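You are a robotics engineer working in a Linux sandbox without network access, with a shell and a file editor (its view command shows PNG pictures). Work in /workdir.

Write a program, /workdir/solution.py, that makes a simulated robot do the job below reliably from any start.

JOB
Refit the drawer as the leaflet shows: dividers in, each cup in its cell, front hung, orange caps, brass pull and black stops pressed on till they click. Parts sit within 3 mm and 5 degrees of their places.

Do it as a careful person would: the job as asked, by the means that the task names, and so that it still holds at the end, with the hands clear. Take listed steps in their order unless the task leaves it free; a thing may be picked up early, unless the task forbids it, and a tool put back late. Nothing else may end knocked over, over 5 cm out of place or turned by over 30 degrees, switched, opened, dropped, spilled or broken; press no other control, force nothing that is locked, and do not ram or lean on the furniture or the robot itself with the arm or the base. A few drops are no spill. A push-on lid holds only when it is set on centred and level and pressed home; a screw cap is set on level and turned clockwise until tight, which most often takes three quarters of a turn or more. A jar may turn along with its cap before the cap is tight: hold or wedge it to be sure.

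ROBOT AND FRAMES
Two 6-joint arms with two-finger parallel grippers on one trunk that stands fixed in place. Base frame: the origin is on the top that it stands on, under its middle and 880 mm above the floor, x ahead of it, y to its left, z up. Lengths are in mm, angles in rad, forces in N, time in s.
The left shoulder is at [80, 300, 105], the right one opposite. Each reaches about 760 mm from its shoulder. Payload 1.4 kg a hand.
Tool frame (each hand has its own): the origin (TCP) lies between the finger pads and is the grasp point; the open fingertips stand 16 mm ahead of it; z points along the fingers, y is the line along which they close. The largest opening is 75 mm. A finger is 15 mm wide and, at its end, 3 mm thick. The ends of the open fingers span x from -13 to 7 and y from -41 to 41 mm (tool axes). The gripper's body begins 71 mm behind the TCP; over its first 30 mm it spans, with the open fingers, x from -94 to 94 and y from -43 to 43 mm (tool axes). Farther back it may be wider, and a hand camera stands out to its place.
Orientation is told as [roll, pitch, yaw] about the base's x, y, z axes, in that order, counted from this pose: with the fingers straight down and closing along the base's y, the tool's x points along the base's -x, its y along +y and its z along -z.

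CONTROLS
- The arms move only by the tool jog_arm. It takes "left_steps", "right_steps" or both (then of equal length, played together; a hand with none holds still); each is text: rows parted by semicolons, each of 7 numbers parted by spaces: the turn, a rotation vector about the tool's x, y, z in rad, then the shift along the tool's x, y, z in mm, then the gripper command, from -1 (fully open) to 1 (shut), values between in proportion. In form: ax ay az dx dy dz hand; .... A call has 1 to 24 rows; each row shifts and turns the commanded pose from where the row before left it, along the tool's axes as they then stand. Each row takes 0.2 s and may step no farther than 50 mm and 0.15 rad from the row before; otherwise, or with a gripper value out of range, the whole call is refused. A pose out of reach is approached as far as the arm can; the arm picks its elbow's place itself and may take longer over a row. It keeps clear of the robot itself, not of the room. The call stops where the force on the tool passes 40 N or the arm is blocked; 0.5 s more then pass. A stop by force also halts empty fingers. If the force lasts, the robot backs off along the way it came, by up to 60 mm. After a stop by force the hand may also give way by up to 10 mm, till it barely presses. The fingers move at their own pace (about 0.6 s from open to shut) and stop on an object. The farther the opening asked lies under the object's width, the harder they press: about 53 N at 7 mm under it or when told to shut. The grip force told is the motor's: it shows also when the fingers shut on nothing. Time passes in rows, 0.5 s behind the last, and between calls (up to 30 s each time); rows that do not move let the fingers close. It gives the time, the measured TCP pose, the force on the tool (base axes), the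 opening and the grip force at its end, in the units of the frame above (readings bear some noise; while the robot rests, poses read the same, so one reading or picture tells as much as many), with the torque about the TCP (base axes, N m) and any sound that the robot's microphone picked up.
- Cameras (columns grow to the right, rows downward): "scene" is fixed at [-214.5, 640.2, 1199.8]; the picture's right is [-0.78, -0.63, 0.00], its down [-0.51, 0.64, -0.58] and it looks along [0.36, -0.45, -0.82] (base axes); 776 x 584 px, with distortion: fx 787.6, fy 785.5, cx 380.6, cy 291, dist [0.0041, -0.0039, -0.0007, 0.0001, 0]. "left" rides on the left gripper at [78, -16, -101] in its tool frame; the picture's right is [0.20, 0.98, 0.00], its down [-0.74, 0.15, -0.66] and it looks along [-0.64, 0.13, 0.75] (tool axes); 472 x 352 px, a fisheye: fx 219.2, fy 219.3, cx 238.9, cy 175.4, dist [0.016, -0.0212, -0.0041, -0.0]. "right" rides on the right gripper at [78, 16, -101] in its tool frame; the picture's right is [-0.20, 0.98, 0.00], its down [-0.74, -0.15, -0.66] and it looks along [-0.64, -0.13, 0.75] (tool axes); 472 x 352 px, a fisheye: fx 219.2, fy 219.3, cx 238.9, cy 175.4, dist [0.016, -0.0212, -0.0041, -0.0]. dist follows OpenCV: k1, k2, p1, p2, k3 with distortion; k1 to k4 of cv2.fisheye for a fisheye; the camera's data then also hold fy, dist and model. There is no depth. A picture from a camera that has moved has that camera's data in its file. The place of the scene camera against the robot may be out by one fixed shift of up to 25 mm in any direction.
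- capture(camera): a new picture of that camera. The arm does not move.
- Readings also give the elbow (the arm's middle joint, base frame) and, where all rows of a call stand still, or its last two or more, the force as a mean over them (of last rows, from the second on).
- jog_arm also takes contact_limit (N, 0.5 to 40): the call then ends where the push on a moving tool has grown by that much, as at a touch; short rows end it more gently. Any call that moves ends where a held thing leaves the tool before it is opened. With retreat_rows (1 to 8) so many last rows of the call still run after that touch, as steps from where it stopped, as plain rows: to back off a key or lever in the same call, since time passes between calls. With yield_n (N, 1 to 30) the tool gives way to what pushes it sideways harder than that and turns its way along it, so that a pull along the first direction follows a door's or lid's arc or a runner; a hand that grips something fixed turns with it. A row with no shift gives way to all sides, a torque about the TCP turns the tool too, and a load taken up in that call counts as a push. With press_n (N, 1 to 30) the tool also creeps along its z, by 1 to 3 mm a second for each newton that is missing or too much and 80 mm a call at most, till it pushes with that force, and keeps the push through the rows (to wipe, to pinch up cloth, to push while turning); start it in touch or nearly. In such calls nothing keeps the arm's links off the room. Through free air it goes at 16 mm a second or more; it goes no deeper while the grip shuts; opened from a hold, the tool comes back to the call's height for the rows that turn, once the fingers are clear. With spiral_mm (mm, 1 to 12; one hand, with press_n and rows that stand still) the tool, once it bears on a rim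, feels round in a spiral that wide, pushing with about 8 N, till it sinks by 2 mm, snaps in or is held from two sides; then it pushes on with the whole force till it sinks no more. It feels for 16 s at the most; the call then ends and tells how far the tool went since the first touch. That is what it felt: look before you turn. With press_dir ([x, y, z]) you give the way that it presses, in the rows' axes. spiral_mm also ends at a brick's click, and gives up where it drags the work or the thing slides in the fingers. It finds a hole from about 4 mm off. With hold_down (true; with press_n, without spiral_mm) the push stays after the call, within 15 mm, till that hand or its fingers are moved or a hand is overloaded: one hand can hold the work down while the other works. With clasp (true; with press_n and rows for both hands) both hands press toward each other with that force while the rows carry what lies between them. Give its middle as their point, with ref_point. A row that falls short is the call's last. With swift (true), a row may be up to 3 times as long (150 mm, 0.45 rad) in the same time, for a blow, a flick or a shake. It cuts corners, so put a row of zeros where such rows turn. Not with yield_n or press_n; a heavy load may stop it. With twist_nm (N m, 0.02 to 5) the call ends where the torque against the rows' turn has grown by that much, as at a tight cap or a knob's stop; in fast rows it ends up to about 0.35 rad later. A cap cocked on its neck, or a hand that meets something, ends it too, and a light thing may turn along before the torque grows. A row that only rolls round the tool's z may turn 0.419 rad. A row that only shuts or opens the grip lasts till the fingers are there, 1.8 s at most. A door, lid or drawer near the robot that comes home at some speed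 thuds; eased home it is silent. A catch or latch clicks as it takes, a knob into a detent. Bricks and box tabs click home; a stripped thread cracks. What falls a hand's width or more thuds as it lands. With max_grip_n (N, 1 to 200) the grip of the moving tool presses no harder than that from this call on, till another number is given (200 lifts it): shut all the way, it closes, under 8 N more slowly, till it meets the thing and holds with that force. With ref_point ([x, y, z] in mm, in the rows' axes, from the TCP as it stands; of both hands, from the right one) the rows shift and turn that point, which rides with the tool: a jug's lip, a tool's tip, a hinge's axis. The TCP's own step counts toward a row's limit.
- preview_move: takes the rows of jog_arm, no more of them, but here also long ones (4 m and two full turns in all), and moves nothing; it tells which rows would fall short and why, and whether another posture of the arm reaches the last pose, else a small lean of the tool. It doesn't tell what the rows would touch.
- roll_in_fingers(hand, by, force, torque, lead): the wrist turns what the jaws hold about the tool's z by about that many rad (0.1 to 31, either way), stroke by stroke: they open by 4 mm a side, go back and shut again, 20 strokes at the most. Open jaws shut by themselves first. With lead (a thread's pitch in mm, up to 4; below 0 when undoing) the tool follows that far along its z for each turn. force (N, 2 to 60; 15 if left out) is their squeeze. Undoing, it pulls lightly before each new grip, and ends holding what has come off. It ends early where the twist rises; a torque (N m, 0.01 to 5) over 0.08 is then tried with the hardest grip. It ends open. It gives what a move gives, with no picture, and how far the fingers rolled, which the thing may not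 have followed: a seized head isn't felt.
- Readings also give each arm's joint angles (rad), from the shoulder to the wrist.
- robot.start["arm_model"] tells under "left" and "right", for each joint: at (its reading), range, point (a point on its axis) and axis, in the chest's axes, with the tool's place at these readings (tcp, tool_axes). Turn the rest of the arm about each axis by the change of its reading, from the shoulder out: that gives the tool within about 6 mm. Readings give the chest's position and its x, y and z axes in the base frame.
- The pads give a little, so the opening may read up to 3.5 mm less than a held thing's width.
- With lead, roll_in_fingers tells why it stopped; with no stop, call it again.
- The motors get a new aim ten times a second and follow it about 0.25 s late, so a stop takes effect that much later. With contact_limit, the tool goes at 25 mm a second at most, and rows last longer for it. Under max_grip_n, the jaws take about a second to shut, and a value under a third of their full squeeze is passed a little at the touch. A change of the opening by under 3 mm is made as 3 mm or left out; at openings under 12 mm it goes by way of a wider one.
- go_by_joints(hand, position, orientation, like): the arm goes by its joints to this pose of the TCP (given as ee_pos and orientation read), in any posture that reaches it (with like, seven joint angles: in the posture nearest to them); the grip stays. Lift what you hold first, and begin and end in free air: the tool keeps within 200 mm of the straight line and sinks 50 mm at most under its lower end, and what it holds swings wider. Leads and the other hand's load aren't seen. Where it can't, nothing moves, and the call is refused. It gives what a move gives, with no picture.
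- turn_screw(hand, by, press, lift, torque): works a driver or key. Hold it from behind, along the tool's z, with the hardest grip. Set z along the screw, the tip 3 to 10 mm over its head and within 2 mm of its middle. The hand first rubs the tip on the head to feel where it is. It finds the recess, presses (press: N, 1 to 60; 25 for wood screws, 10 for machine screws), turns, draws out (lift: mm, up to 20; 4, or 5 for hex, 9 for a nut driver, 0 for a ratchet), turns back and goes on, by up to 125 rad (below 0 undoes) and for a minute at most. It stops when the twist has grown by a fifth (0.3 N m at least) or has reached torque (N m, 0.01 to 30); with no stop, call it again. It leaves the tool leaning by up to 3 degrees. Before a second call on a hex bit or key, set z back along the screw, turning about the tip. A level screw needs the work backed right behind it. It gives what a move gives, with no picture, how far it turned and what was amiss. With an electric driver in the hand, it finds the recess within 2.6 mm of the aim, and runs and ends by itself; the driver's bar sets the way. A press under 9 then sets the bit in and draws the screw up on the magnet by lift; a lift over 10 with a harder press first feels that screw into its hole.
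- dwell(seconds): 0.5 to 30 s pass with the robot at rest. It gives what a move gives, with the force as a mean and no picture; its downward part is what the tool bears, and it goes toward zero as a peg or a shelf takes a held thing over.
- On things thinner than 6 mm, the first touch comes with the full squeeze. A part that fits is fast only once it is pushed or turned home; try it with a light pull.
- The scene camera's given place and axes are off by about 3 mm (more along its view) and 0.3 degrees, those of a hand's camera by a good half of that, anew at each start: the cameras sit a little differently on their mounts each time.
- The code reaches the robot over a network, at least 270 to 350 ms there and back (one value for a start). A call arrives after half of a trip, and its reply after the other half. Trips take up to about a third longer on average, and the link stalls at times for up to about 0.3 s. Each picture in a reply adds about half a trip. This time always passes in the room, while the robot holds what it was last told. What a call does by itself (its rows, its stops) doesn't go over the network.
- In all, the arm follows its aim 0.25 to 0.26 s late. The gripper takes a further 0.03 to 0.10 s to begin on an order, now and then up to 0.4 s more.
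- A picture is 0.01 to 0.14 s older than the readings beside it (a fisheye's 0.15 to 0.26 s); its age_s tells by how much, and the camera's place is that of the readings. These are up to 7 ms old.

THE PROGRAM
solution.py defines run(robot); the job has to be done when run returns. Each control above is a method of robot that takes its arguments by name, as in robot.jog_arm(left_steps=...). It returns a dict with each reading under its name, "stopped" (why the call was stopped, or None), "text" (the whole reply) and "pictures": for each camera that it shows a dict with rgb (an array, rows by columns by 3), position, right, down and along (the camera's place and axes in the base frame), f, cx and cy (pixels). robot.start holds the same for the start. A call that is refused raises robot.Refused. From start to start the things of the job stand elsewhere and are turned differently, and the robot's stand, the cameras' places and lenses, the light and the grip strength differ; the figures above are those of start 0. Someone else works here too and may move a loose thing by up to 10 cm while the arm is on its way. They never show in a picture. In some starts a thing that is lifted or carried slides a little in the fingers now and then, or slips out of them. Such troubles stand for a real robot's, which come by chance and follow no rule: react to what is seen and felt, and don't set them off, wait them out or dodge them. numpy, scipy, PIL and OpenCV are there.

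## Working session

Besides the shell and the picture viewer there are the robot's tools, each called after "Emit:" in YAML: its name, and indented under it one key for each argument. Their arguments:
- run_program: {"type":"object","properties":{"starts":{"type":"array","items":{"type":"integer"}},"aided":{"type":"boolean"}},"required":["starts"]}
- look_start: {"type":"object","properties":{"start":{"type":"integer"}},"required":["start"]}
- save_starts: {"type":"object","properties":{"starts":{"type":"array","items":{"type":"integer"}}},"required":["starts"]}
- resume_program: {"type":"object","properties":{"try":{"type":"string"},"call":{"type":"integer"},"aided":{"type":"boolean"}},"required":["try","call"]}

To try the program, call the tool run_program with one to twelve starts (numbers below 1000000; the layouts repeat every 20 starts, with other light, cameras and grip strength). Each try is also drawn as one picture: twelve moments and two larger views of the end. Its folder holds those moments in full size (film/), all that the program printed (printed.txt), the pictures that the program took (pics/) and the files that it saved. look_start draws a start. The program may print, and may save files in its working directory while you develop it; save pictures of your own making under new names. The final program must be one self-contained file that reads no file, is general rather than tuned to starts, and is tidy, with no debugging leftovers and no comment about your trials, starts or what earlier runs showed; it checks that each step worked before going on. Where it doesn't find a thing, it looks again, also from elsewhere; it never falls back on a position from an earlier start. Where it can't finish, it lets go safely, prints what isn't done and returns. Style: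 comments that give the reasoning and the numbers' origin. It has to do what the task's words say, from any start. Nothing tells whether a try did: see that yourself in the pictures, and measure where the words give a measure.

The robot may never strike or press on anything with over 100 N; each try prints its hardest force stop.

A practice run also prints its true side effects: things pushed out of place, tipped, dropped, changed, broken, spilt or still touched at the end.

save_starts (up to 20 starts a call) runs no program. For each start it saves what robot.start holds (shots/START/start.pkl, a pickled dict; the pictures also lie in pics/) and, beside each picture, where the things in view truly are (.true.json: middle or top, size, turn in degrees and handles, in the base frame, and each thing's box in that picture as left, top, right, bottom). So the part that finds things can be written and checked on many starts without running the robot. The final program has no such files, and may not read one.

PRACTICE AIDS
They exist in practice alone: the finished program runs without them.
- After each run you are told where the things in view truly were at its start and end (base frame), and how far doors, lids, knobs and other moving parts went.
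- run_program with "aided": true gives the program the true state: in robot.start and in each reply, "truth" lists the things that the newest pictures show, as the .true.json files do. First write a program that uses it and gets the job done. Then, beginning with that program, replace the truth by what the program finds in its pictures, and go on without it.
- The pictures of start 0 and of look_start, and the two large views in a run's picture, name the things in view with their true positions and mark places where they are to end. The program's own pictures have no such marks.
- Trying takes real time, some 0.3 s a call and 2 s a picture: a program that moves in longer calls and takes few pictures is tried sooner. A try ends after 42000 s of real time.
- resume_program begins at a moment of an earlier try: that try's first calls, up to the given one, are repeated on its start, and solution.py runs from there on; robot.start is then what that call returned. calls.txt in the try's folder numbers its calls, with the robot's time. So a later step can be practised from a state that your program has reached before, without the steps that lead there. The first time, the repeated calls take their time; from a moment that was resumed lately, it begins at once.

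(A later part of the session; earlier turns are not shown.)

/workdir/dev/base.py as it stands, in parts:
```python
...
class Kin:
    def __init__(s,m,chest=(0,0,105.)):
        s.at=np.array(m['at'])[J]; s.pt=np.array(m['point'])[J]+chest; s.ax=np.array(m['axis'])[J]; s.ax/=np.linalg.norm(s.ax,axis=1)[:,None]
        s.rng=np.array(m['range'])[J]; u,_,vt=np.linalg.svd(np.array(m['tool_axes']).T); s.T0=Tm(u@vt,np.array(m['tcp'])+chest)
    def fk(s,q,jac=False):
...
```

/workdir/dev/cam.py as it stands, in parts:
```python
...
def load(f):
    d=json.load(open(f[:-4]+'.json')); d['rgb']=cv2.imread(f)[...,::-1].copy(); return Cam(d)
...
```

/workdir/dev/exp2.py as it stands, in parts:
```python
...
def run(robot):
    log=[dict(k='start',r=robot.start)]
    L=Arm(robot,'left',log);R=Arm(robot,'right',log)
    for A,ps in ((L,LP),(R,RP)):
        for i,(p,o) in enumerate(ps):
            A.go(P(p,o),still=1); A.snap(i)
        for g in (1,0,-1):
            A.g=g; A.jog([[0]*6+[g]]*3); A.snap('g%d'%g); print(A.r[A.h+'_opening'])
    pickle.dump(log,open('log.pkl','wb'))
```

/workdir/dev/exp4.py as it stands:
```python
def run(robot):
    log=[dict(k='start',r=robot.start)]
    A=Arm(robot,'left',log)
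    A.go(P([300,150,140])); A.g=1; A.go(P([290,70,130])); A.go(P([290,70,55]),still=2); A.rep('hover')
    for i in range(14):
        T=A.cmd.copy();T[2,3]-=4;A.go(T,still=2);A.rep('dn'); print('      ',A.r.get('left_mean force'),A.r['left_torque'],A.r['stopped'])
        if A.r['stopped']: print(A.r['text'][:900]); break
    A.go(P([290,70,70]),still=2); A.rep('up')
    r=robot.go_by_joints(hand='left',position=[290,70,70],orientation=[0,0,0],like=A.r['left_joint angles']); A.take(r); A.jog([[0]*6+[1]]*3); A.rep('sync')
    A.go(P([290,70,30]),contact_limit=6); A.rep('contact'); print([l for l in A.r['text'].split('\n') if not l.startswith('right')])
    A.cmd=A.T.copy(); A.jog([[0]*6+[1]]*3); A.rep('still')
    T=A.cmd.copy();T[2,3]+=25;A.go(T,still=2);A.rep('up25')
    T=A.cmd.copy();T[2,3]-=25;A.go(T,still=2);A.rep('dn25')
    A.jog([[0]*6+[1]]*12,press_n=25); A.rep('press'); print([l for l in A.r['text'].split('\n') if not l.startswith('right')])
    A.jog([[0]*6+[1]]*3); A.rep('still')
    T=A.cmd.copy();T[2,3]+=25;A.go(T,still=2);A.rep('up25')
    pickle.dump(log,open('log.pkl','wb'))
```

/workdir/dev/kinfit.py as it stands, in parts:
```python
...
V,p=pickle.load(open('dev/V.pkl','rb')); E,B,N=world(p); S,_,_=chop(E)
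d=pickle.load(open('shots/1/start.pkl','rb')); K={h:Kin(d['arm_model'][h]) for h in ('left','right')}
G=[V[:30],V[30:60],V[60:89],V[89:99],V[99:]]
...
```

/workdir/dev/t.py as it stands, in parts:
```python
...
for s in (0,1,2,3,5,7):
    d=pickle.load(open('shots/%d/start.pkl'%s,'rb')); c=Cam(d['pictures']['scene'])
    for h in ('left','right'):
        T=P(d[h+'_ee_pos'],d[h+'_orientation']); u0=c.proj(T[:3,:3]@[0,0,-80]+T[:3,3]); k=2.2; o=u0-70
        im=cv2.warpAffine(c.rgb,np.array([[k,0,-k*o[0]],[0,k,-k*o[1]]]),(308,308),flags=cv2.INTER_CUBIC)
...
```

View /workdir/v/a.png

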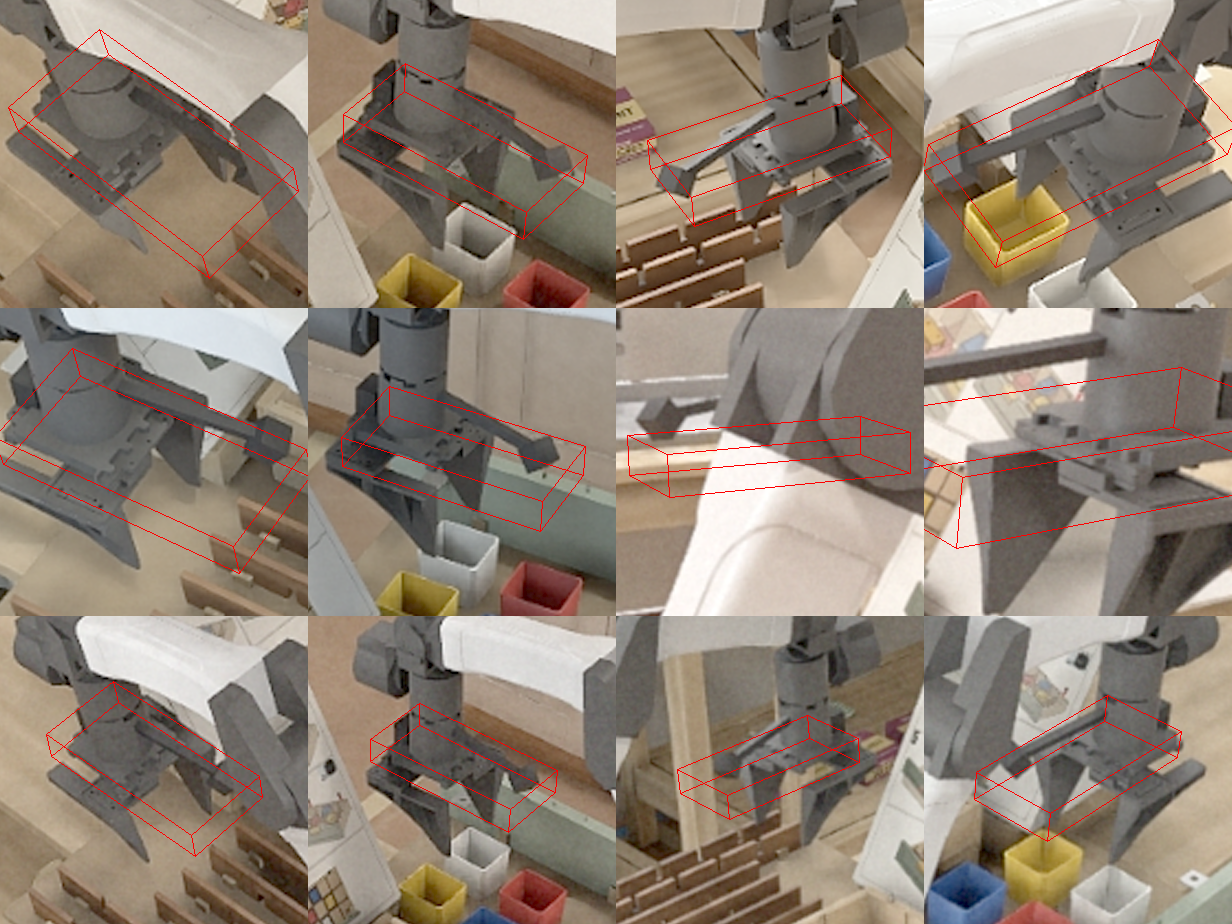

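```bash
mkdir -p /workdir/src; cd /workdir; cat > src/a_geometry.py <<'E'
import itertools

import cv2
import numpy as np
from scipy.ndimage import gaussian_filter1d, uniform_filter1d
from scipy.spatial.transform import Rotation

inv = np.linalg.inv
norm = np.linalg.norm
RNG = np.random.default_rng(0)
SIDES = (-1, 1)


class Setback(Exception):
    """A step did not work; the caller may look again and try anew."""


# ---------------------------------------------------------------- poses
# Poses are 4 x 4 matrices, and most helpers also take stacks of them.

def frame(shift=(0, 0, 0), turn=(0, 0, 0)):
    """The pose with this shift and this rotation vector."""
    shift, turn = np.broadcast_arrays(np.asarray(shift, float), np.asarray(turn, float))
    pose = np.zeros(shift.shape[:-1] + (4, 4))
    rotation = Rotation.from_rotvec(turn.reshape(-1, 3).copy())
    pose[..., :3, :3] = rotation.as_matrix().reshape(shift.shape + (3,))
    pose[..., :3, 3] = shift
    pose[..., 3, 3] = 1
    return pose


def upright(x, y, z, yaw=0.0):
    return frame((x, y, z), (0, 0, yaw))


def raised(pose, height):
    return frame((0, 0, height)) @ pose


def turn_of(matrix):
    return Rotation.from_matrix(matrix.reshape(-1, 3, 3)).as_rotvec().reshape(matrix.shape[:-1])


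def gap(a, b):
    """Shift and turn, in the outer frame's axes, that take pose a to pose b."""
    turn = turn_of(b[..., :3, :3] @ np.swapaxes(a[..., :3, :3], -1, -2))
    return np.concatenate([b[..., :3, 3] - a[..., :3, 3], turn], -1)


def motion(step, centre):
    """The rigid motion that turns by step[3:] about centre and shifts by step[:3]."""
    return frame(centre + step[:3], step[3:]) @ frame(-centre)


def carry(pose, points):
    return points @ np.swapaxes(pose[..., :3, :3], -1, -2) + pose[..., None, :3, 3]


DOWN = frame(turn=(0, np.pi, 0))        # the tool with its fingers straight down


def hand_pose(point, yaw, tilt):
    """Fingers down, leaning about their closing line so that they point away from the camera."""
    return upright(*point, yaw) @ frame(turn=(0, -tilt, 0)) @ DOWN


# ---------------------------------------------------------------- things

class Thing:
    """A rigid body: edges to match in pictures, and blocks that hide and obstruct."""

    def __init__(self, name):
        self.name = name
        self.pose = np.eye(4)
        self.lines = np.zeros((0, 2, 3))    # short straight pieces of its edges
        self.posts = []                     # round uprights, whose outline depends on the eye
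        self.blocks = np.zeros((0, 6, 4))   # convex solids, six planes each
        self.corners = np.zeros((0, 8, 3))
        self.skin = np.zeros((0, 3))        # points along the blocks' edges

    def line(self, *points):
        """Edges through the points, in pieces short enough to look straight in a fisheye."""
        for a, b in zip(points, points[1:]):
            ends = np.linspace(a, b, max(1, round(norm(np.subtract(a, b)) / 12)) + 1)
            self.lines = np.concatenate([self.lines, np.stack([ends[:-1], ends[1:]], 1)])

    def ring(self, x, y, z, radius):
        angles = np.linspace(0, 2 * np.pi, 13 if radius > 5 else 7)
        reach = radius / np.cos(angles[1] / 2)      # so that each piece touches the circle
        self.line(*[(x + reach * np.cos(a), y + reach * np.sin(a), z) for a in angles])

    def block(self, xs, ys, zs, end_xs=None, end_ys=None, spacing=12):
        """A box; with end_xs or end_ys it tapers to these ranges at its second z."""
        ranges = (xs, ys), (end_xs or xs, end_ys or ys)
        corners = np.array([(ranges[k][0][i], ranges[k][1][j], zs[k])
                            for i, j, k in np.ndindex(2, 2, 2)], float).reshape(2, 2, 2, 3)
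        middle = corners.mean((0, 1, 2))
        planes, skin = [], [self.skin]
        for axis in range(3):
            faces = np.moveaxis(corners, axis, 0).reshape(2, 4, 3)
            for face in faces:
                normal = np.cross(face[3] - face[0], face[2] - face[1])
                normal *= np.sign(normal @ (face[0] - middle)) / norm(normal)
                planes.append([*normal, -normal @ face[0]])
            skin += [np.linspace(a, b, int(norm(a - b) / spacing) + 2) for a, b in zip(*faces)]
        self.blocks = np.concatenate([self.blocks, [planes]])
        self.corners = np.concatenate([self.corners, corners.reshape(1, 8, 3)])
        skin = np.concatenate(skin)
        self.skin = skin[np.unique(np.round(skin / 2), axis=0, return_index=True)[1]]

    def box(self, xs, ys, zs):
        """A block with all its edges."""
        self.block(xs, ys, zs)
        for z in zs:
            self.line(*[(xs[i], ys[j], z) for i, j in ((0, 0), (0, 1), (1, 1), (1, 0), (0, 0))])
        for x, y in itertools.product(xs, ys):
            self.line((x, y, zs[0]), (x, y, zs[1]))

    def post(self, x, y, zs, radius):
        self.posts.append((x, y, zs, radius))
        half = 0.7 * radius                         # a square inside the circle
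        self.block((x - half, x + half), (y - half, y + half), zs)

    def edges(self, eye):
        """Its edge pieces in the kit's frame, with the posts' outlines as seen from eye."""
        eye = carry(inv(self.pose), eye[None])[0]
        pieces = [self.lines]
        for x, y, zs, radius in self.posts:
            bearing = np.arctan2(eye[1] - y, eye[0] - x)
            spread = np.arccos(radius / max(np.hypot(eye[0] - x, eye[1] - y), radius))
            pieces += [[[(x + radius * np.cos(a), y + radius * np.sin(a), z) for z in zs]]
                       for a in (bearing - spread, bearing + spread)]
        return carry(self.pose, np.concatenate(pieces))

    def solids(self):
        return self.blocks @ inv(self.pose)


def solids_of(things):
    return np.concatenate([thing.solids() for thing in things])


def room(points, solids):
    """For each point its distance from the nearest solid, a little short at corners."""
    planes = np.swapaxes(solids, 0, 1).astype(np.float32)
    flat = points.reshape(-1, 3).astype(np.float32)
    outside = flat @ planes[0, :, :3].T + planes[0, :, 3]
    for plane in planes[1:]:
        np.maximum(outside, flat @ plane[:, :3].T + plane[:, 3], out=outside)
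    return outside.min(1).reshape(points.shape[:-1])


def hidden(points, eye, solids):
    """Which points lie behind a solid. These shrink a little, so as not to hide their own edges."""
    enter = np.zeros((len(points), len(solids)), np.float32)
    leave = np.ones_like(enter)
    for plane in np.swapaxes(solids, 0, 1):
        here = (points @ plane[:, :3].T + plane[:, 3] + 0.15).astype(np.float32)
        fall = here - (plane[:, :3] @ eye + plane[:, 3] + 0.15).astype(np.float32)
        cut = here / np.where(np.abs(fall) < 1e-6, 1e-6, fall)
        enter = np.where(fall > -1e-6, np.maximum(enter, cut), enter)
        leave = np.where(fall > -1e-6, leave, np.minimum(leave, cut))
    return (enter < leave).any(1)

E
cat > src/b_kit.py <<'E'

# ---------------------------------------------------------------- the kit
# Sizes are the kit's own, in mm. The kit's frame has its origin on the table under the
# drawer's middle, x toward the drawer's back and z up.

BOARD, FLOOR, RIM = 16.0, 30.0, 85.8        # heights: work board, drawer floor, wall tops
LONG_GROOVES, SHORT_GROOVES = (34, -34), (-90, -30, 30, 90)
FRONT_STUDS = [(-87, -126), (-87, 126)]
BACK_STUDS = [(108, -120), (108, 120)]
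STUD_TOP = 99.0


def spans(half, cuts, width):
    """What is left of -half..half between cuts of this width."""
    ends = [-half] + [c + s * width / 2 for c in sorted(cuts) for s in SIDES] + [half]
    return list(zip(ends[::2], ends[1::2]))


def make_drawer():
    """200 x 300 inside; 8 mm walls lined with 4 mm plates, whose 6.6 mm gaps are the grooves."""
    drawer = Thing("drawer")
    outline = [(112, 162), (112, -162), (-112, -162), (-112, 162), (112, 162)]
    for z in (24, RIM):
        drawer.line(*[(x, y, z) for x, y in outline])
    drawer.block((-112, 112), (-162, 162), (BOARD, FLOOR))
    for x, y in outline[1:]:
        drawer.line((x, y, 24), (x, y, RIM))
    for s in SIDES:
        drawer.block((104 * s, 112 * s), (-162, 162), (FLOOR, RIM))
        drawer.block((-112, 112), (154 * s, 162 * s), (FLOOR, RIM))
        for a, b in spans(150, SHORT_GROOVES, 6.6):
            drawer.block((100 * s, 104 * s), (a, b), (FLOOR, RIM - 2))
            drawer.line((100 * s, a, RIM - 5), (100 * s, a, FLOOR), (100 * s, b, FLOOR),
                        (100 * s, b, RIM - 5))
            drawer.line((100 * s, a + 3, RIM), (100 * s, b - 3, RIM))
        for a, b in spans(100, LONG_GROOVES, 6.6):
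            drawer.block((a, b), (150 * s, 154 * s), (FLOOR, RIM - 2))
            drawer.line((a, 150 * s, RIM - 5), (a, 150 * s, FLOOR), (b, 150 * s, FLOOR),
                        (b, 150 * s, RIM - 5))
            drawer.line((a + 3, 150 * s, RIM), (b - 3, 150 * s, RIM))
        # The corner blocks that carry the front's studs.
        drawer.block((-100, -75), (114 * s, 150 * s), (FLOOR, RIM))
        drawer.line((-75, 114 * s, FLOOR), (-75, 114 * s, RIM))
        for z in (FLOOR, RIM):
            drawer.line((-100, 114 * s, z), (-75, 114 * s, z), (-75, 150 * s, z))
    for x, y in FRONT_STUDS:
        drawer.post(x, y, (RIM, STUD_TOP - 1), 2.9)
    for x, y in BACK_STUDS:
        drawer.post(x, y, (RIM, STUD_TOP - 3), 2.4)
    return drawer


def make_board():
    """The work board with the blocks that hold the drawer and the leaflet's plinth."""
    board = Thing("board")
    board.block((-147, 323), (-430, 430), (0, BOARD))
    board.line((200, -430, BOARD), (-147, -430, BOARD), (-147, 430, BOARD), (200, 430, BOARD))
    board.block((-1000, 1000), (-1000, 1000), (-50, 0))
    board.block((123, 200), (-200, 200), (BOARD, 61))
    for s in SIDES:
        board.block((-87, -37), (162 * s, 177 * s), (BOARD, 38))
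        board.block((43, 93), (162 * s, 177 * s), (BOARD, 38))
    return board


def make_leaflet():
    """It leans back by 30 degrees; its frame has z up the sheet and x into it."""
    leaflet = Thing("leaflet")
    leaflet.block((0, 60), (-210, 210), (0, 320))
    leaflet.pose = frame((125, 0, 60), (0, np.pi / 6, 0))
    return leaflet


def make_hand(opening):
    """A gripper in its tool frame: wedge fingers that flare on the side away from the camera."""
    hand = Thing("hand")
    for s in SIDES:
        def across(thickness):
            return s * opening / 2, s * (opening / 2 + thickness)
        hand.block((-6, 5), across(3), (16, 0), (-13, 7), across(6), spacing=6)
        hand.block((-13, 7), across(6), (0, -45), (-47, 10), across(19), spacing=8)
        hand.block((-47, 10), across(19), (-45, -72), (-94, 11), across(27), spacing=20)
    hand.block((-94, 12), (-50, 50), (-69, -100), spacing=30)
    hand.block((-76, -12), (-32, 32), (-100, -260), spacing=60)
    return hand


class Part(Thing):
    """A thing to fit. Its frame has z up and its origin in the middle of its underside."""

    def __init__(self, name, size):
        super().__init__(name)
        self.size = np.array(size, float)
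        # Errors of place are judged at the corners of its underside.
        self.marks = np.array([(i, j, 0) for i in SIDES for j in SIDES]) * self.size / 2
        self.turns = (0, np.pi)         # turns about z that leave it looking the same
        self.squeeze = 200              # N; 200 is the full grip
        self.known = False              # its pose is measured and it has not been touched since
        self.grips = []                 # tool poses in its frame, with the width between the pads

    def add_grips(self, height, widths, tilts, point=(0, 0)):
        """Grips from above; widths maps the hand's yaw to the part's width that way."""
        self.grips += [(hand_pose((*point, height), yaw, tilt), width, tilt)
                       for yaw, width in widths.items() for tilt in tilts]


def make_divider(name, length, notches, notch_z):
    """6 x 36 mm strips with 6.6 mm notches that reach half way, from notch_z."""
    part = Part(name, (length, 6, 36))
    part.block((-length / 2, length / 2), (-3, 3), (18, 36 - notch_z))
    for y in (-3, 3):
        part.line((-length / 2, y, notch_z), (-length / 2, y, 36 - notch_z),
                  (length / 2, y, 36 - notch_z), (length / 2, y, notch_z))
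    for a, b in spans(length / 2, notches, 6.6):
        part.block((a, b), (-3, 3), (18, notch_z))
        part.line(*[(x, y, notch_z) for x, y in ((a, -3), (b, -3), (b, 3), (a, 3), (a, -3))])
    for x, y in itertools.product(notches, (-3, 3)):
        part.line((x - 3.3, y, notch_z), (x - 3.3, y, 18), (x + 3.3, y, 18), (x + 3.3, y, notch_z))
    for s in SIDES:
        part.line((s * length / 2, -3, 36 - notch_z), (s * length / 2, 3, 36 - notch_z))
    part.add_grips(27, {0: 6, np.pi: 6}, np.radians([10, 15, 20, 25]))
    return part

E
cat > src/c_vision.py <<'E'

# ---------------------------------------------------------------- pictures

def camera_pose(picture):
    pose = frame(picture["position"])
    u, _, vt = np.linalg.svd(np.array([picture["right"], picture["down"], picture["along"]]).T)
    pose[:3, :3] = u @ vt
    return pose


class Lens:
    """A hand camera's fisheye."""

    def __init__(self, picture):
        self.focal = np.array([picture["f"], picture["fy"]])
        self.centre = np.array([picture["cx"], picture["cy"]])
        self.dist = np.r_[np.asarray(picture["dist"])[::-1], 1]
        self.shape = picture["rgb"].shape[:2]

    def project(self, points):
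        off_axis = norm(points[..., :2], axis=-1) + 1e-9
        angle = np.arctan2(off_axis, points[..., 2])
        bounded = np.minimum(angle, 1.2)            # the polynomial folds back farther out
        scale = angle * np.polyval(self.dist, bounded ** 2) / off_axis
        return points[..., :2] * scale[..., None] * self.focal + self.centre

    def mask(self, hand, mount):
        """The pixels that show the room: inside the image circle and beside the own hand."""
        covered = np.zeros(self.shape, np.uint8)
        weights = np.linspace(0, 1, 5)[:, None, None, None]
        for corners in carry(inv(mount), hand.corners):
            filled = (corners[:, None] * weights + corners[None] * (1 - weights)).reshape(-1, 3)
            cv2.fillConvexPoly(covered, cv2.convexHull(self.project(filled).astype(np.int32)), 1)
        free = np.zeros(self.shape, np.uint8)
        cv2.circle(free, tuple(int(v) for v in self.centre), 228, 1, -1)
        free[:2] = free[-2:] = free[:, :2] = free[:, -2:] = 0
        return (free > 0) & (cv2.dilate(covered, np.ones((5, 5), np.uint8)) == 0)


class View:
    """A camera at a pose in the kit's frame, with or without a picture."""

    def __init__(self, lens, pose, mask, rgb=None):
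        self.lens, self.pose, self.mask = lens, pose, mask
        if rgb is not None:
            # Logarithms make a contrast the same in light and shade; colour counts double,
            # since shadows change it little.
            self.logs = np.log(rgb.astype(np.float32) + 12)
            self.tones = 2 * self.logs - self.logs.mean(2, keepdims=True)

    def pixels(self, points):
        return self.lens.project((points - self.pose[:3, 3]) @ self.pose[:3, :3])

    def shows(self, points, solids):
        """Which points are in the picture with nothing in front of them."""
        column, row = np.rint(self.pixels(points)).astype(int).T
        seen = self.mask[row.clip(0, self.mask.shape[0] - 1), column.clip(0, self.mask.shape[1] - 1)]
        seen[seen] = ~hidden(points[seen], self.pose[:3, 3], solids)
        return seen

    def visible_edges(self, things, solids):
        edges = np.concatenate([thing.edges(self.pose[:3, 3]) for thing in things])
        for share in (0.15, 0.85):
            edges = edges[self.shows(edges[:, 0] * share + edges[:, 1] * (1 - share), solids)]
        return edges[norm(self.pixels(edges[:, 0]) - self.pixels(edges[:, 1]), axis=1) > 2]

    def slopes(self, edges, centre):
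        """Per edge piece: pixels that it moves sideways for each mm and rad of a motion about
        centre, its normal in the picture, and a weight that grows with its length there."""
        along = self.pixels(edges[:, 1]) - self.pixels(edges[:, 0])
        length = norm(along, axis=1) + 1e-9
        normal = along[:, ::-1] * (-1, 1) / length[:, None]
        middle = edges.mean(1)
        moves = self.pixels(middle[:, None] + 0.01 * np.eye(3)) - self.pixels(middle)[:, None]
        slope = (moves * normal[:, None]).sum(2) / 0.01
        return np.hstack([slope, np.cross(middle - centre, slope)]), normal, np.minimum(length / 12, 1)

    def contrasts(self, edges, normal, reach, step):
        """Per edge piece: the contrast across it at offsets from -reach to reach pixels."""
        shares = np.linspace(0.12, 0.88, 7)[:, None]
        spots = self.pixels(edges[:, :1] * (1 - shares) + edges[:, 1:] * shares)
        offsets = np.arange(-reach - 1, reach + 1.01, step)
        grid = (spots[:, :, None] + offsets[:, None] * normal[:, None, None]).astype(np.float32)
        if not len(edges):
            return np.zeros((0, len(offsets) - round(2 / step)))
        tones = cv2.remap(self.tones, grid.reshape(-1, len(offsets), 2), None, cv2.INTER_CUBIC,
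                          borderMode=cv2.BORDER_REPLICATE).reshape(*grid.shape[:3], 3).mean(1)
        span = round(2 / step)
        return norm(tones[:, span:] - tones[:, :-span], axis=2) / np.sqrt(3)


PIXEL_NOISE = 0.5       # how well one edge piece is located, in pixels


def probe(sights, move, centre, reach, step):
    """Slopes, weights and contrasts of the edges of all sights (view, edges) after a motion."""
    found = []
    for view, edges in sights:
        edges = carry(move, edges)
        slopes, normal, weight = view.slopes(edges, centre)
        found.append((slopes, weight, view.contrasts(edges, normal, reach, step)))
    return [np.concatenate(column) for column in zip(*found)]


def rough_fit(sights, centre, spread):
    """Search the motions that the covariance spread allows, from blurred to sharp contrasts."""
    root = np.linalg.cholesky(spread)
    slopes = np.concatenate([view.slopes(edges, centre)[0] for view, edges in sights]) @ root
    blur = np.percentile(norm(slopes, axis=1), 80)
    reach = int(np.clip(3 * blur + 10, 12, 45))
    _, weight, contrast = probe(sights, np.eye(4), centre, reach, 1.0)
    contrast = contrast / (contrast + 0.15)         # a faint edge counts nearly like a strong one
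    slopes, rows = slopes.astype(np.float32), np.arange(len(slopes)) * (2 * reach + 1)
    tries, scatter = RNG.normal(size=(3000, 6)).astype(np.float32), 0.5
    for width in np.geomspace(np.clip(blur / 3, 1, 3), 0.7, 7):
        ridge = gaussian_filter1d(contrast, width, axis=1)
        ridge = (ridge - uniform_filter1d(ridge, 21, axis=1)) * weight[:, None] * width
        ridge[:, [0, -1]] = 0
        offsets = (tries @ slopes.T + (reach + 0.5)).astype(np.int32).clip(0, 2 * reach)
        score = ridge.ravel()[rows + offsets].sum(1) - 0.15 * (tries ** 2).sum(1)
        best = tries[np.argsort(-score)[:80]]
        noise = RNG.normal(size=(1600, 6)) * RNG.uniform(0.1, 1, (1600, 1)) * scatter
        tries = np.concatenate([best, np.repeat(best, 20, 0) + noise]).astype(np.float32)
        scatter *= 0.62
    return root @ best[0]


def register(sights, centre, spread):
    """Find the motion about centre that lays the edges on those in the pictures.

    Gives the motion (shift and turn), the information that the pictures hold about it, and the
    share of the edges' length that has found a partner.
    """
    if sum(len(edges) for _, edges in sights) < 4:
        return np.zeros(6), np.zeros((6, 6)), 0.0
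    step = rough_fit(sights, centre, spread)
    for widths in ((1.5, 1.2, 1.0), (0.8, 0.6, 0.6, 0.6)):
        slopes, weight, contrast = probe(sights, motion(step, centre), centre + step[:3], 5, 0.5)
        before, here, after = contrast[:, :-2], contrast[:, 1:-1], contrast[:, 2:]
        peak = (here > before) & (here >= after) & (here > 0.03)
        shift = 0.5 * (before - after) / np.minimum(before - 2 * here + after, -1e-9)
        place = (np.arange(1, contrast.shape[1] - 1) + np.where(peak, shift, 0)) * 0.5 - 5
        strength = np.where(peak, here / (here + 0.12), 0)
        rows, more = np.arange(len(slopes)), np.zeros(6)
        for width in widths:
            odds = strength * np.exp(-0.5 * ((place - (slopes @ more)[:, None]) / width) ** 2)
            partner = odds.argmax(1)
            trust = weight * odds[rows, partner] ** 2 / (odds.sum(1) + 1e-9)
            information = slopes.T @ (slopes * trust[:, None]) / PIXEL_NOISE ** 2
            pull = slopes.T @ (trust * place[rows, partner]) / PIXEL_NOISE ** 2
            more = np.linalg.solve(information + inv(spread), pull - inv(spread) @ step)
        step = gap(frame(centre), frame(centre + step[:3] + more[:3], more[3:]) @ frame(turn=step[3:]))
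    return step, information, trust.sum() / weight.sum()


def spread_of(shifts, turns, axes=np.eye(3)):
    """The covariance of a pose with these standard errors along and about the given axes."""
    both = np.kron(np.eye(2), axes)
    return both @ np.diag(np.r_[shifts, turns] ** 2) @ both.T

E
cat > src/d_arm.py <<'E'

# ---------------------------------------------------------------- arms

JOINTS = [0, 1, 3, 4, 5, 6]     # the readings' third angle is always zero
ROW_TIME = 0.2

# Per joint, from the shoulder out.
STIFFNESS = np.array([85, 85, 85, 10, 10, 10]) * 1e3        # N mm per rad of command error
FRICTION = np.array([7, 20, 19, 13, 10, 15]) * 1e-3         # rad of command error before it moves
PLAY = np.array([2.9, 0.8, 0.5, 1.7, 1.7, 2.3]) * 1e-3      # rad that the link trails the motor
DELAY = np.array([0.08, 0.08, 0.08, 0.2, 0.2, 0.2])         # s that it trails a moving command

# What the pictures teach about an arm, and how far each figure may be out at first: the base's
# shift and turn against the kit, the joints' zeros, their sag per 100 mm of the hand's lever,
# the camera's seat, and an error of each joint that holds only near the present posture.
BASE, ZERO, SAG, SEAT, NEAR = (slice(i, i + 6) for i in range(0, 30, 6))
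DOUBT = np.array([30, 30, 8, 0.02, 0.02, 0.08] + [0.01, 0.02, 0.02, 0.045, 0.045, 0.045]
                 + [1e-4, 0.004, 0.004, 0.015, 0.015, 0.005] + [1.5, 1.5, 2, 0.003, 0.003, 0.003]
                 + [0.0015, 0.0015, 0.0015, 0.0025, 0.0025, 0.0025])
VIEW_NOISE = spread_of([0.15] * 3, [0.001] * 3)     # what the edge model itself is out by


class Arm:
    """One arm. Its angles are the motors' readings, less the play."""

    def __init__(self, robot, side):
        self.robot, self.side = robot, side
        start, model = robot.start, robot.start["arm_model"][side]
        chest = np.array(start["chest position"])
        self.rest = np.array(model["at"])[JOINTS]
        self.limits = np.array(model["range"])[JOINTS].T
        self.points = np.array(model["point"])[JOINTS] + chest
        self.axes = np.array(model["axis"])[JOINTS]
        self.axes /= norm(self.axes, axis=1, keepdims=True)
        self.screws = np.zeros((6, 4, 4))
        self.screws[:, :3, :3] = np.cross(np.eye(3), self.axes[:, None])
        self.screws[:, :3, 3] = np.cross(self.points, self.axes)
        self.rest_tool = frame(model["tcp"] + chest, turn_of(np.array(model["tool_axes"]).T))
        self.lens = Lens(start["pictures"][side])
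        self.mount = inv(self.told_pose(start)) @ camera_pose(start["pictures"][side])
        self.state, self.spread = np.zeros(30), np.diag(DOUBT ** 2)
        self.state[0] = -300        # first guess: the drawer is amid the space that both hands reach
        self.motors, self.play = np.array(start[side + "_joint angles"])[JOINTS], np.zeros(6)
        self.lags = np.array([-FRICTION - PLAY, FRICTION + PLAY])   # command less angle, per way
        self.load, self.in_hand, self.hand_opening = None, None, None
        self.read(start)
        self.command, self.synced, self.asked_opening = self.motors, False, self.opening
        self.seen_at = self.home = self.angles

    # -- kinematics

    def chain(self, angles):
        """The model's tool pose and Jacobian in the robot's frame, and the joints' places."""
        change = (angles - self.rest)[..., None, None]
        steps = (np.eye(4) + np.sin(change) * self.screws
                 + (1 - np.cos(change)) * (self.screws @ self.screws))
        links = [steps[..., 0, :, :]]
        for joint in range(1, 6):
            links.append(links[-1] @ steps[..., joint, :, :])
        tool, links = links[-1] @ self.rest_tool, np.stack(links, -3)
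        axes = (links[..., :3, :3] @ self.axes[..., None])[..., 0]
        places = carry(links, self.points[:, None])[..., 0, :]
        slopes = np.concatenate([np.cross(axes, tool[..., None, :3, 3] - places), axes], -1)
        return tool, np.swapaxes(slopes, -1, -2), places

    def model(self, angles):
        return self.chain(angles)[0]

    def tool(self, angles=None, state=None):
        """Where the tool truly is, in the kit's frame, by what the pictures have taught."""
        angles = self.angles if angles is None else angles
        state = self.state if state is None else state
        levers = (self.chain(angles)[1][..., 2, :] - self.chain(self.rest)[1][2]) / 100
        true = angles + state[..., ZERO] + state[..., SAG] * levers + state[..., NEAR]
        return frame(turn=state[..., 3:6]) @ frame(state[..., :3]) @ self.model(true)

    def seat(self, state=None):
        seat = (self.state if state is None else state)[..., SEAT]
        return self.mount @ frame(seat[..., :3], seat[..., 3:])

    def camera(self, state=None):
        return self.tool(state=state) @ self.seat(state)

    def slopes(self, angles):
        """The Jacobian in the kit's axes."""
        base = frame(turn=self.state[3:6])[:3, :3]
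        return np.kron(np.eye(2), base) @ self.chain(angles + self.state[ZERO])[1]

    def solve(self, pose, guess=None):
        """Angles that put the tool at pose; not a number where there are none."""
        if guess is None:
            # Turn the resting posture toward the pose, and its last joint to the pose's yaw.
            local = frame(-self.state[:3]) @ frame(turn=-self.state[3:6]) @ pose
            offset = carry(local, np.array([[-44.0, 0, -180]]))[..., 0, :] - self.points[0]
            bearing = np.arctan2(offset[..., 1], offset[..., 0])
            yaw = np.arctan2(-local[..., 0, 1], local[..., 1, 1])
            guess = np.broadcast_to(self.rest, bearing.shape + (6,)).copy()
            guess[..., 0] = bearing * self.axes[0, 2]
            guess[..., 5] = (yaw - bearing + np.pi) % (2 * np.pi) - np.pi
        angles = np.broadcast_to(guess, pose.shape[:-2] + (6,)).copy()
        for _ in range(16):
            error = gap(self.tool(angles), pose)[..., None]
            step = np.linalg.solve(self.slopes(angles) + 1e-9 * np.eye(6), error)[..., 0]
            size = np.abs(step).max(-1, keepdims=True)
            angles += step * np.minimum(1, 0.4 / (size + 1e-12))
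            if size.max() < 2e-5:
                break
        return np.where(size < 1e-3, angles, np.nan)

    def margin(self, angles):
        """How far the nearest joint is from its limit; -1 where there are no angles."""
        free = np.minimum(angles - self.limits[0], self.limits[1] - angles).min(-1)
        return np.nan_to_num(free, nan=-1.0)

    def elbow_room(self, angles):
        """Roughly, the mm that hand and camera have to spare from the own base and upper arm."""
        tool, _, places = self.chain(angles)
        points = carry(tool, np.array([(0, 0, -100), self.mount[:3, 3]]))
        spare = []
        for low, high in ((places[..., 0, :] * (1, 1, 0), places[..., 1, :]),
                          (places[..., 1, :], places[..., 2, :])):
            bone, offset = (high - low)[..., None, :], points - low[..., None, :]
            share = ((offset * bone).sum(-1) / (bone ** 2).sum(-1)).clip(0, 1)
            spare.append((norm(offset - share[..., None] * bone, axis=-1) - (115, 70)).min(-1))
        return np.minimum(*spare)

    # -- learning from pictures

    def camera_slopes(self):
        return gap(self.camera(), self.camera(self.state + 1e-5 * np.eye(30))).T / 1e-5

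    def camera_spread(self):
        """Let the near errors fade with the way gone, and tell how unsure the camera's pose is."""
        keep = np.ones(30)
        keep[NEAR] = np.exp(-norm(self.angles - self.seen_at) / 0.6 - 0.03)
        self.state, self.seen_at = self.state * keep, self.angles
        self.spread = self.spread * np.outer(keep, keep) + np.diag(DOUBT ** 2 * (1 - keep ** 2))
        slopes = self.camera_slopes()
        return slopes @ self.spread @ slopes.T + VIEW_NOISE

    def learn(self, camera, information):
        """A Kalman step, given the camera's likeliest pose after a picture."""
        before = self.state
        for _ in range(3):
            slopes = self.camera_slopes()
            spread = slopes @ self.spread @ slopes.T + VIEW_NOISE
            gain = self.spread @ slopes.T @ inv(spread)
            self.state = before + gain @ (gap(self.camera(), camera) + slopes @ (self.state - before))
        self.spread = self.spread - gain @ (spread - inv(inv(spread) + information)) @ gain.T
        self.update_bodies()

    # -- readings

    def told_pose(self, reply):
        turn = Rotation.from_euler("xyz", reply[self.side + "_orientation"]).as_rotvec()
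        return frame(reply[self.side + "_ee_pos"], turn) @ DOWN

    def read(self, reply):
        self.opening = reply[self.side + "_opening"]
        self.read_pose(self.told_pose(reply), np.array(reply[self.side + "_joint angles"])[JOINTS])

    def read_pose(self, told, motors):
        """Take the motors' angles from the told pose, which is steadier than their own readings."""
        for _ in range(3):
            tool, slopes, _ = self.chain(motors)
            motors = motors + np.linalg.solve(slopes, gap(tool, told))
        self.play = np.clip(self.play + motors - self.motors, -PLAY, PLAY)
        self.motors, self.angles = motors, motors - self.play
        self.update_bodies()

    def update_bodies(self):
        opening = round(self.opening)
        if opening != self.hand_opening:
            self.hand_opening, self.hand = opening, self.shape(opening)
            self.mask = self.lens.mask(make_hand(opening), self.mount)
        self.hand.pose = self.tool()
        if self.load:
            self.load.pose = self.hand.pose @ self.in_hand

    def shape(self, opening):
        """The gripper with its camera, a 20 mm cube on a stick."""
        hand = make_hand(opening)
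        x, y, z = self.mount[:3, 3]
        hand.block((x - 13, x + 15), (y - 13, y + 13), (z + 9, z - 19), spacing=30)
        return hand

    def snap(self):
        picture = self.robot.capture(camera=self.side)["pictures"][self.side]
        self.read_pose(camera_pose(picture) @ inv(self.mount), self.motors)
        return picture["rgb"]

    # -- moving

    def rows(self, commands):
        poses = self.model(np.vstack([self.command, commands]))
        steps = inv(poses[:-1]) @ poses[1:]
        grip = np.full((len(steps), 1), np.clip(1 - self.asked_opening / 37.5, -1, 1))
        table = np.hstack([turn_of(steps[:, :3, :3]), steps[:, :3, 3], grip])
        return {self.side + "_steps": "; ".join(" ".join("%.5f" % v for v in row) for row in table)}

    def can_follow(self, path):
        """Ask the robot, which knows best where it would meet itself."""
        try:
            return "fall short" not in self.robot.preview_move(**self.rows(path))["text"]
        except self.robot.Refused:
            return False

    def send(self, commands, **options):
        """Command these motor angles, one set a row. Gives the replies' text."""
        commands, text = np.clip(commands, *(self.limits + [[0.002], [-0.002]])), ""
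        for first in range(0, len(commands), 24):
            chunk = commands[first:first + 24]
            try:
                reply = self.robot.jog_arm(**self.rows(chunk), **options)
            except self.robot.Refused as refusal:
                raise Setback("a move was refused: %s" % refusal)
            self.command = chunk[-1]
            self.read(reply)
            text += reply["text"]
            if reply["stopped"] or "short" in reply["text"]:
                self.command, self.synced = self.motors, False
                raise Setback("the %s arm stopped: %s" % (self.side, reply["stopped"] or "no reach"))
        return text

    def sync(self):
        """In free air: set the command outright, since rows only tell changes of it."""
        pose = self.model(self.motors)
        turn = Rotation.from_matrix((pose @ DOWN)[:3, :3]).as_euler("xyz")
        try:
            reply = self.robot.go_by_joints(hand=self.side, position=pose[:3, 3].tolist(),
                                            orientation=turn.tolist(),
                                            like=np.insert(self.motors, 2, 0).tolist())
        except self.robot.Refused:
            return
        self.command, self.synced = self.motors, True
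        self.read(reply)

    def follow(self, path, speed, settle=0, free=True):
        """Move along a path of angles at up to speed (mm/s), commanding ahead of the friction.

        In free air the lag that is left teaches how far ahead to command next time.
        """
        path = np.vstack([self.angles, path])
        # The way of the farthest point of the hand or of a divider, about 200 mm out.
        steps = gap(self.model(path[:-1]), self.model(path[1:]))
        way = np.r_[0, np.cumsum(np.maximum(norm(steps[:, :3], axis=1),
                                            np.abs(np.diff(path, axis=0)).max(1) * 300) + 1e-6)]
        count = int(np.ceil(1.3 * way[-1] / speed / ROW_TIME))
        time = np.linspace(0, 1, count + 1)
        eased = way[-1] * (time - 0.3 * np.sin(2 * np.pi * time) / (2 * np.pi))
        aims = np.stack([np.interp(eased, way, column) for column in path.T], 1)
        pace = np.vstack([aims[2:] - aims[:-2], np.zeros(6)]) / (2 * ROW_TIME)
        commands, sense, anchor = [], np.zeros(6), aims[0].copy()
        for aim, velocity in zip(aims[1:], pace):
            moving = np.abs(aim + velocity * ROW_TIME - anchor) > 4e-4
            sense[moving] = np.sign(aim + velocity * ROW_TIME - anchor)[moving]
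            anchor[moving] = (aim + velocity * ROW_TIME)[moving]
            lag = np.where(sense > 0, self.lags[1], self.lags[0])
            commands.append(np.where(sense != 0, aim + lag + DELAY * velocity, self.command))
        text = self.send(np.array(commands + commands[-1:] * settle))
        if free:
            for joint in np.flatnonzero(sense):
                left = np.clip(aims[-1, joint] - self.angles[joint], -0.02, 0.02)
                self.lags[int(sense[joint] > 0), joint] += left * (1 if settle else 0.4)
        return text

    def line(self, pose):
        """Angles along the straight way to a tool pose."""
        here = self.tool()
        step = gap(here, pose)
        shares = np.linspace(0, 1, int(norm(step[:3]) / 8) + 2)[1:, None]
        poses = frame(here[:3, 3] + shares * step[:3], shares * step[3:]) @ frame(-here[:3, 3]) @ here
        path = self.solve(poses, self.angles)
        if self.margin(path).min() < 0:
            raise Setback("the %s arm cannot reach" % self.side)
        return path

    def slide(self, pose, speed, settle=0, free=True):
        return self.follow(self.line(pose), speed, settle, free)

    def aim(self, pose, marks, tolerance):
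        """Bring the marks (tool frame) to within tolerance of where pose would put them.

        A joint that is set going ends up to about 1.5 mrad off, so only those move that gain
        more than that costs. Height counts less than the place over the target.
        """
        weight = np.array([1, 1, 0.3])
        for _ in range(8):
            here = carry(self.tool(), marks)
            error = (carry(pose, marks) - here) * weight
            if norm(error, axis=1).max() < tolerance:
                return
            slopes = (carry(self.tool(self.angles + 1e-4 * np.eye(6)), marks) - here) * weight / 1e-4
            slopes, error, options = slopes.reshape(6, -1).T, error.ravel(), []
            for chosen in list(itertools.product((0, 1), repeat=6))[1:]:
                used = slopes * chosen
                step = np.linalg.solve(used.T @ used + 400 * np.eye(6), used.T @ error)
                cost = ((error - used @ step) ** 2).sum() + (used ** 2).sum() * 0.0005 ** 2
                options.append((cost, step))
            self.follow([self.angles + min(options, key=lambda option: option[0])[1]], 25, settle=4)

    def relax(self):
        """Put each command in the middle of its joint's friction, so that nothing presses."""
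        slack = self.angles + self.lags.mean(0)
        count = int(np.abs(slack - self.command).max() / 0.04) + 1
        return self.send(np.linspace(self.command, slack, count + 1)[1:])

    def set_opening(self, opening, **options):
        self.asked_opening = opening
        return self.send(np.array([self.command] * 3), **options)

E
```

```text
(no output)
```

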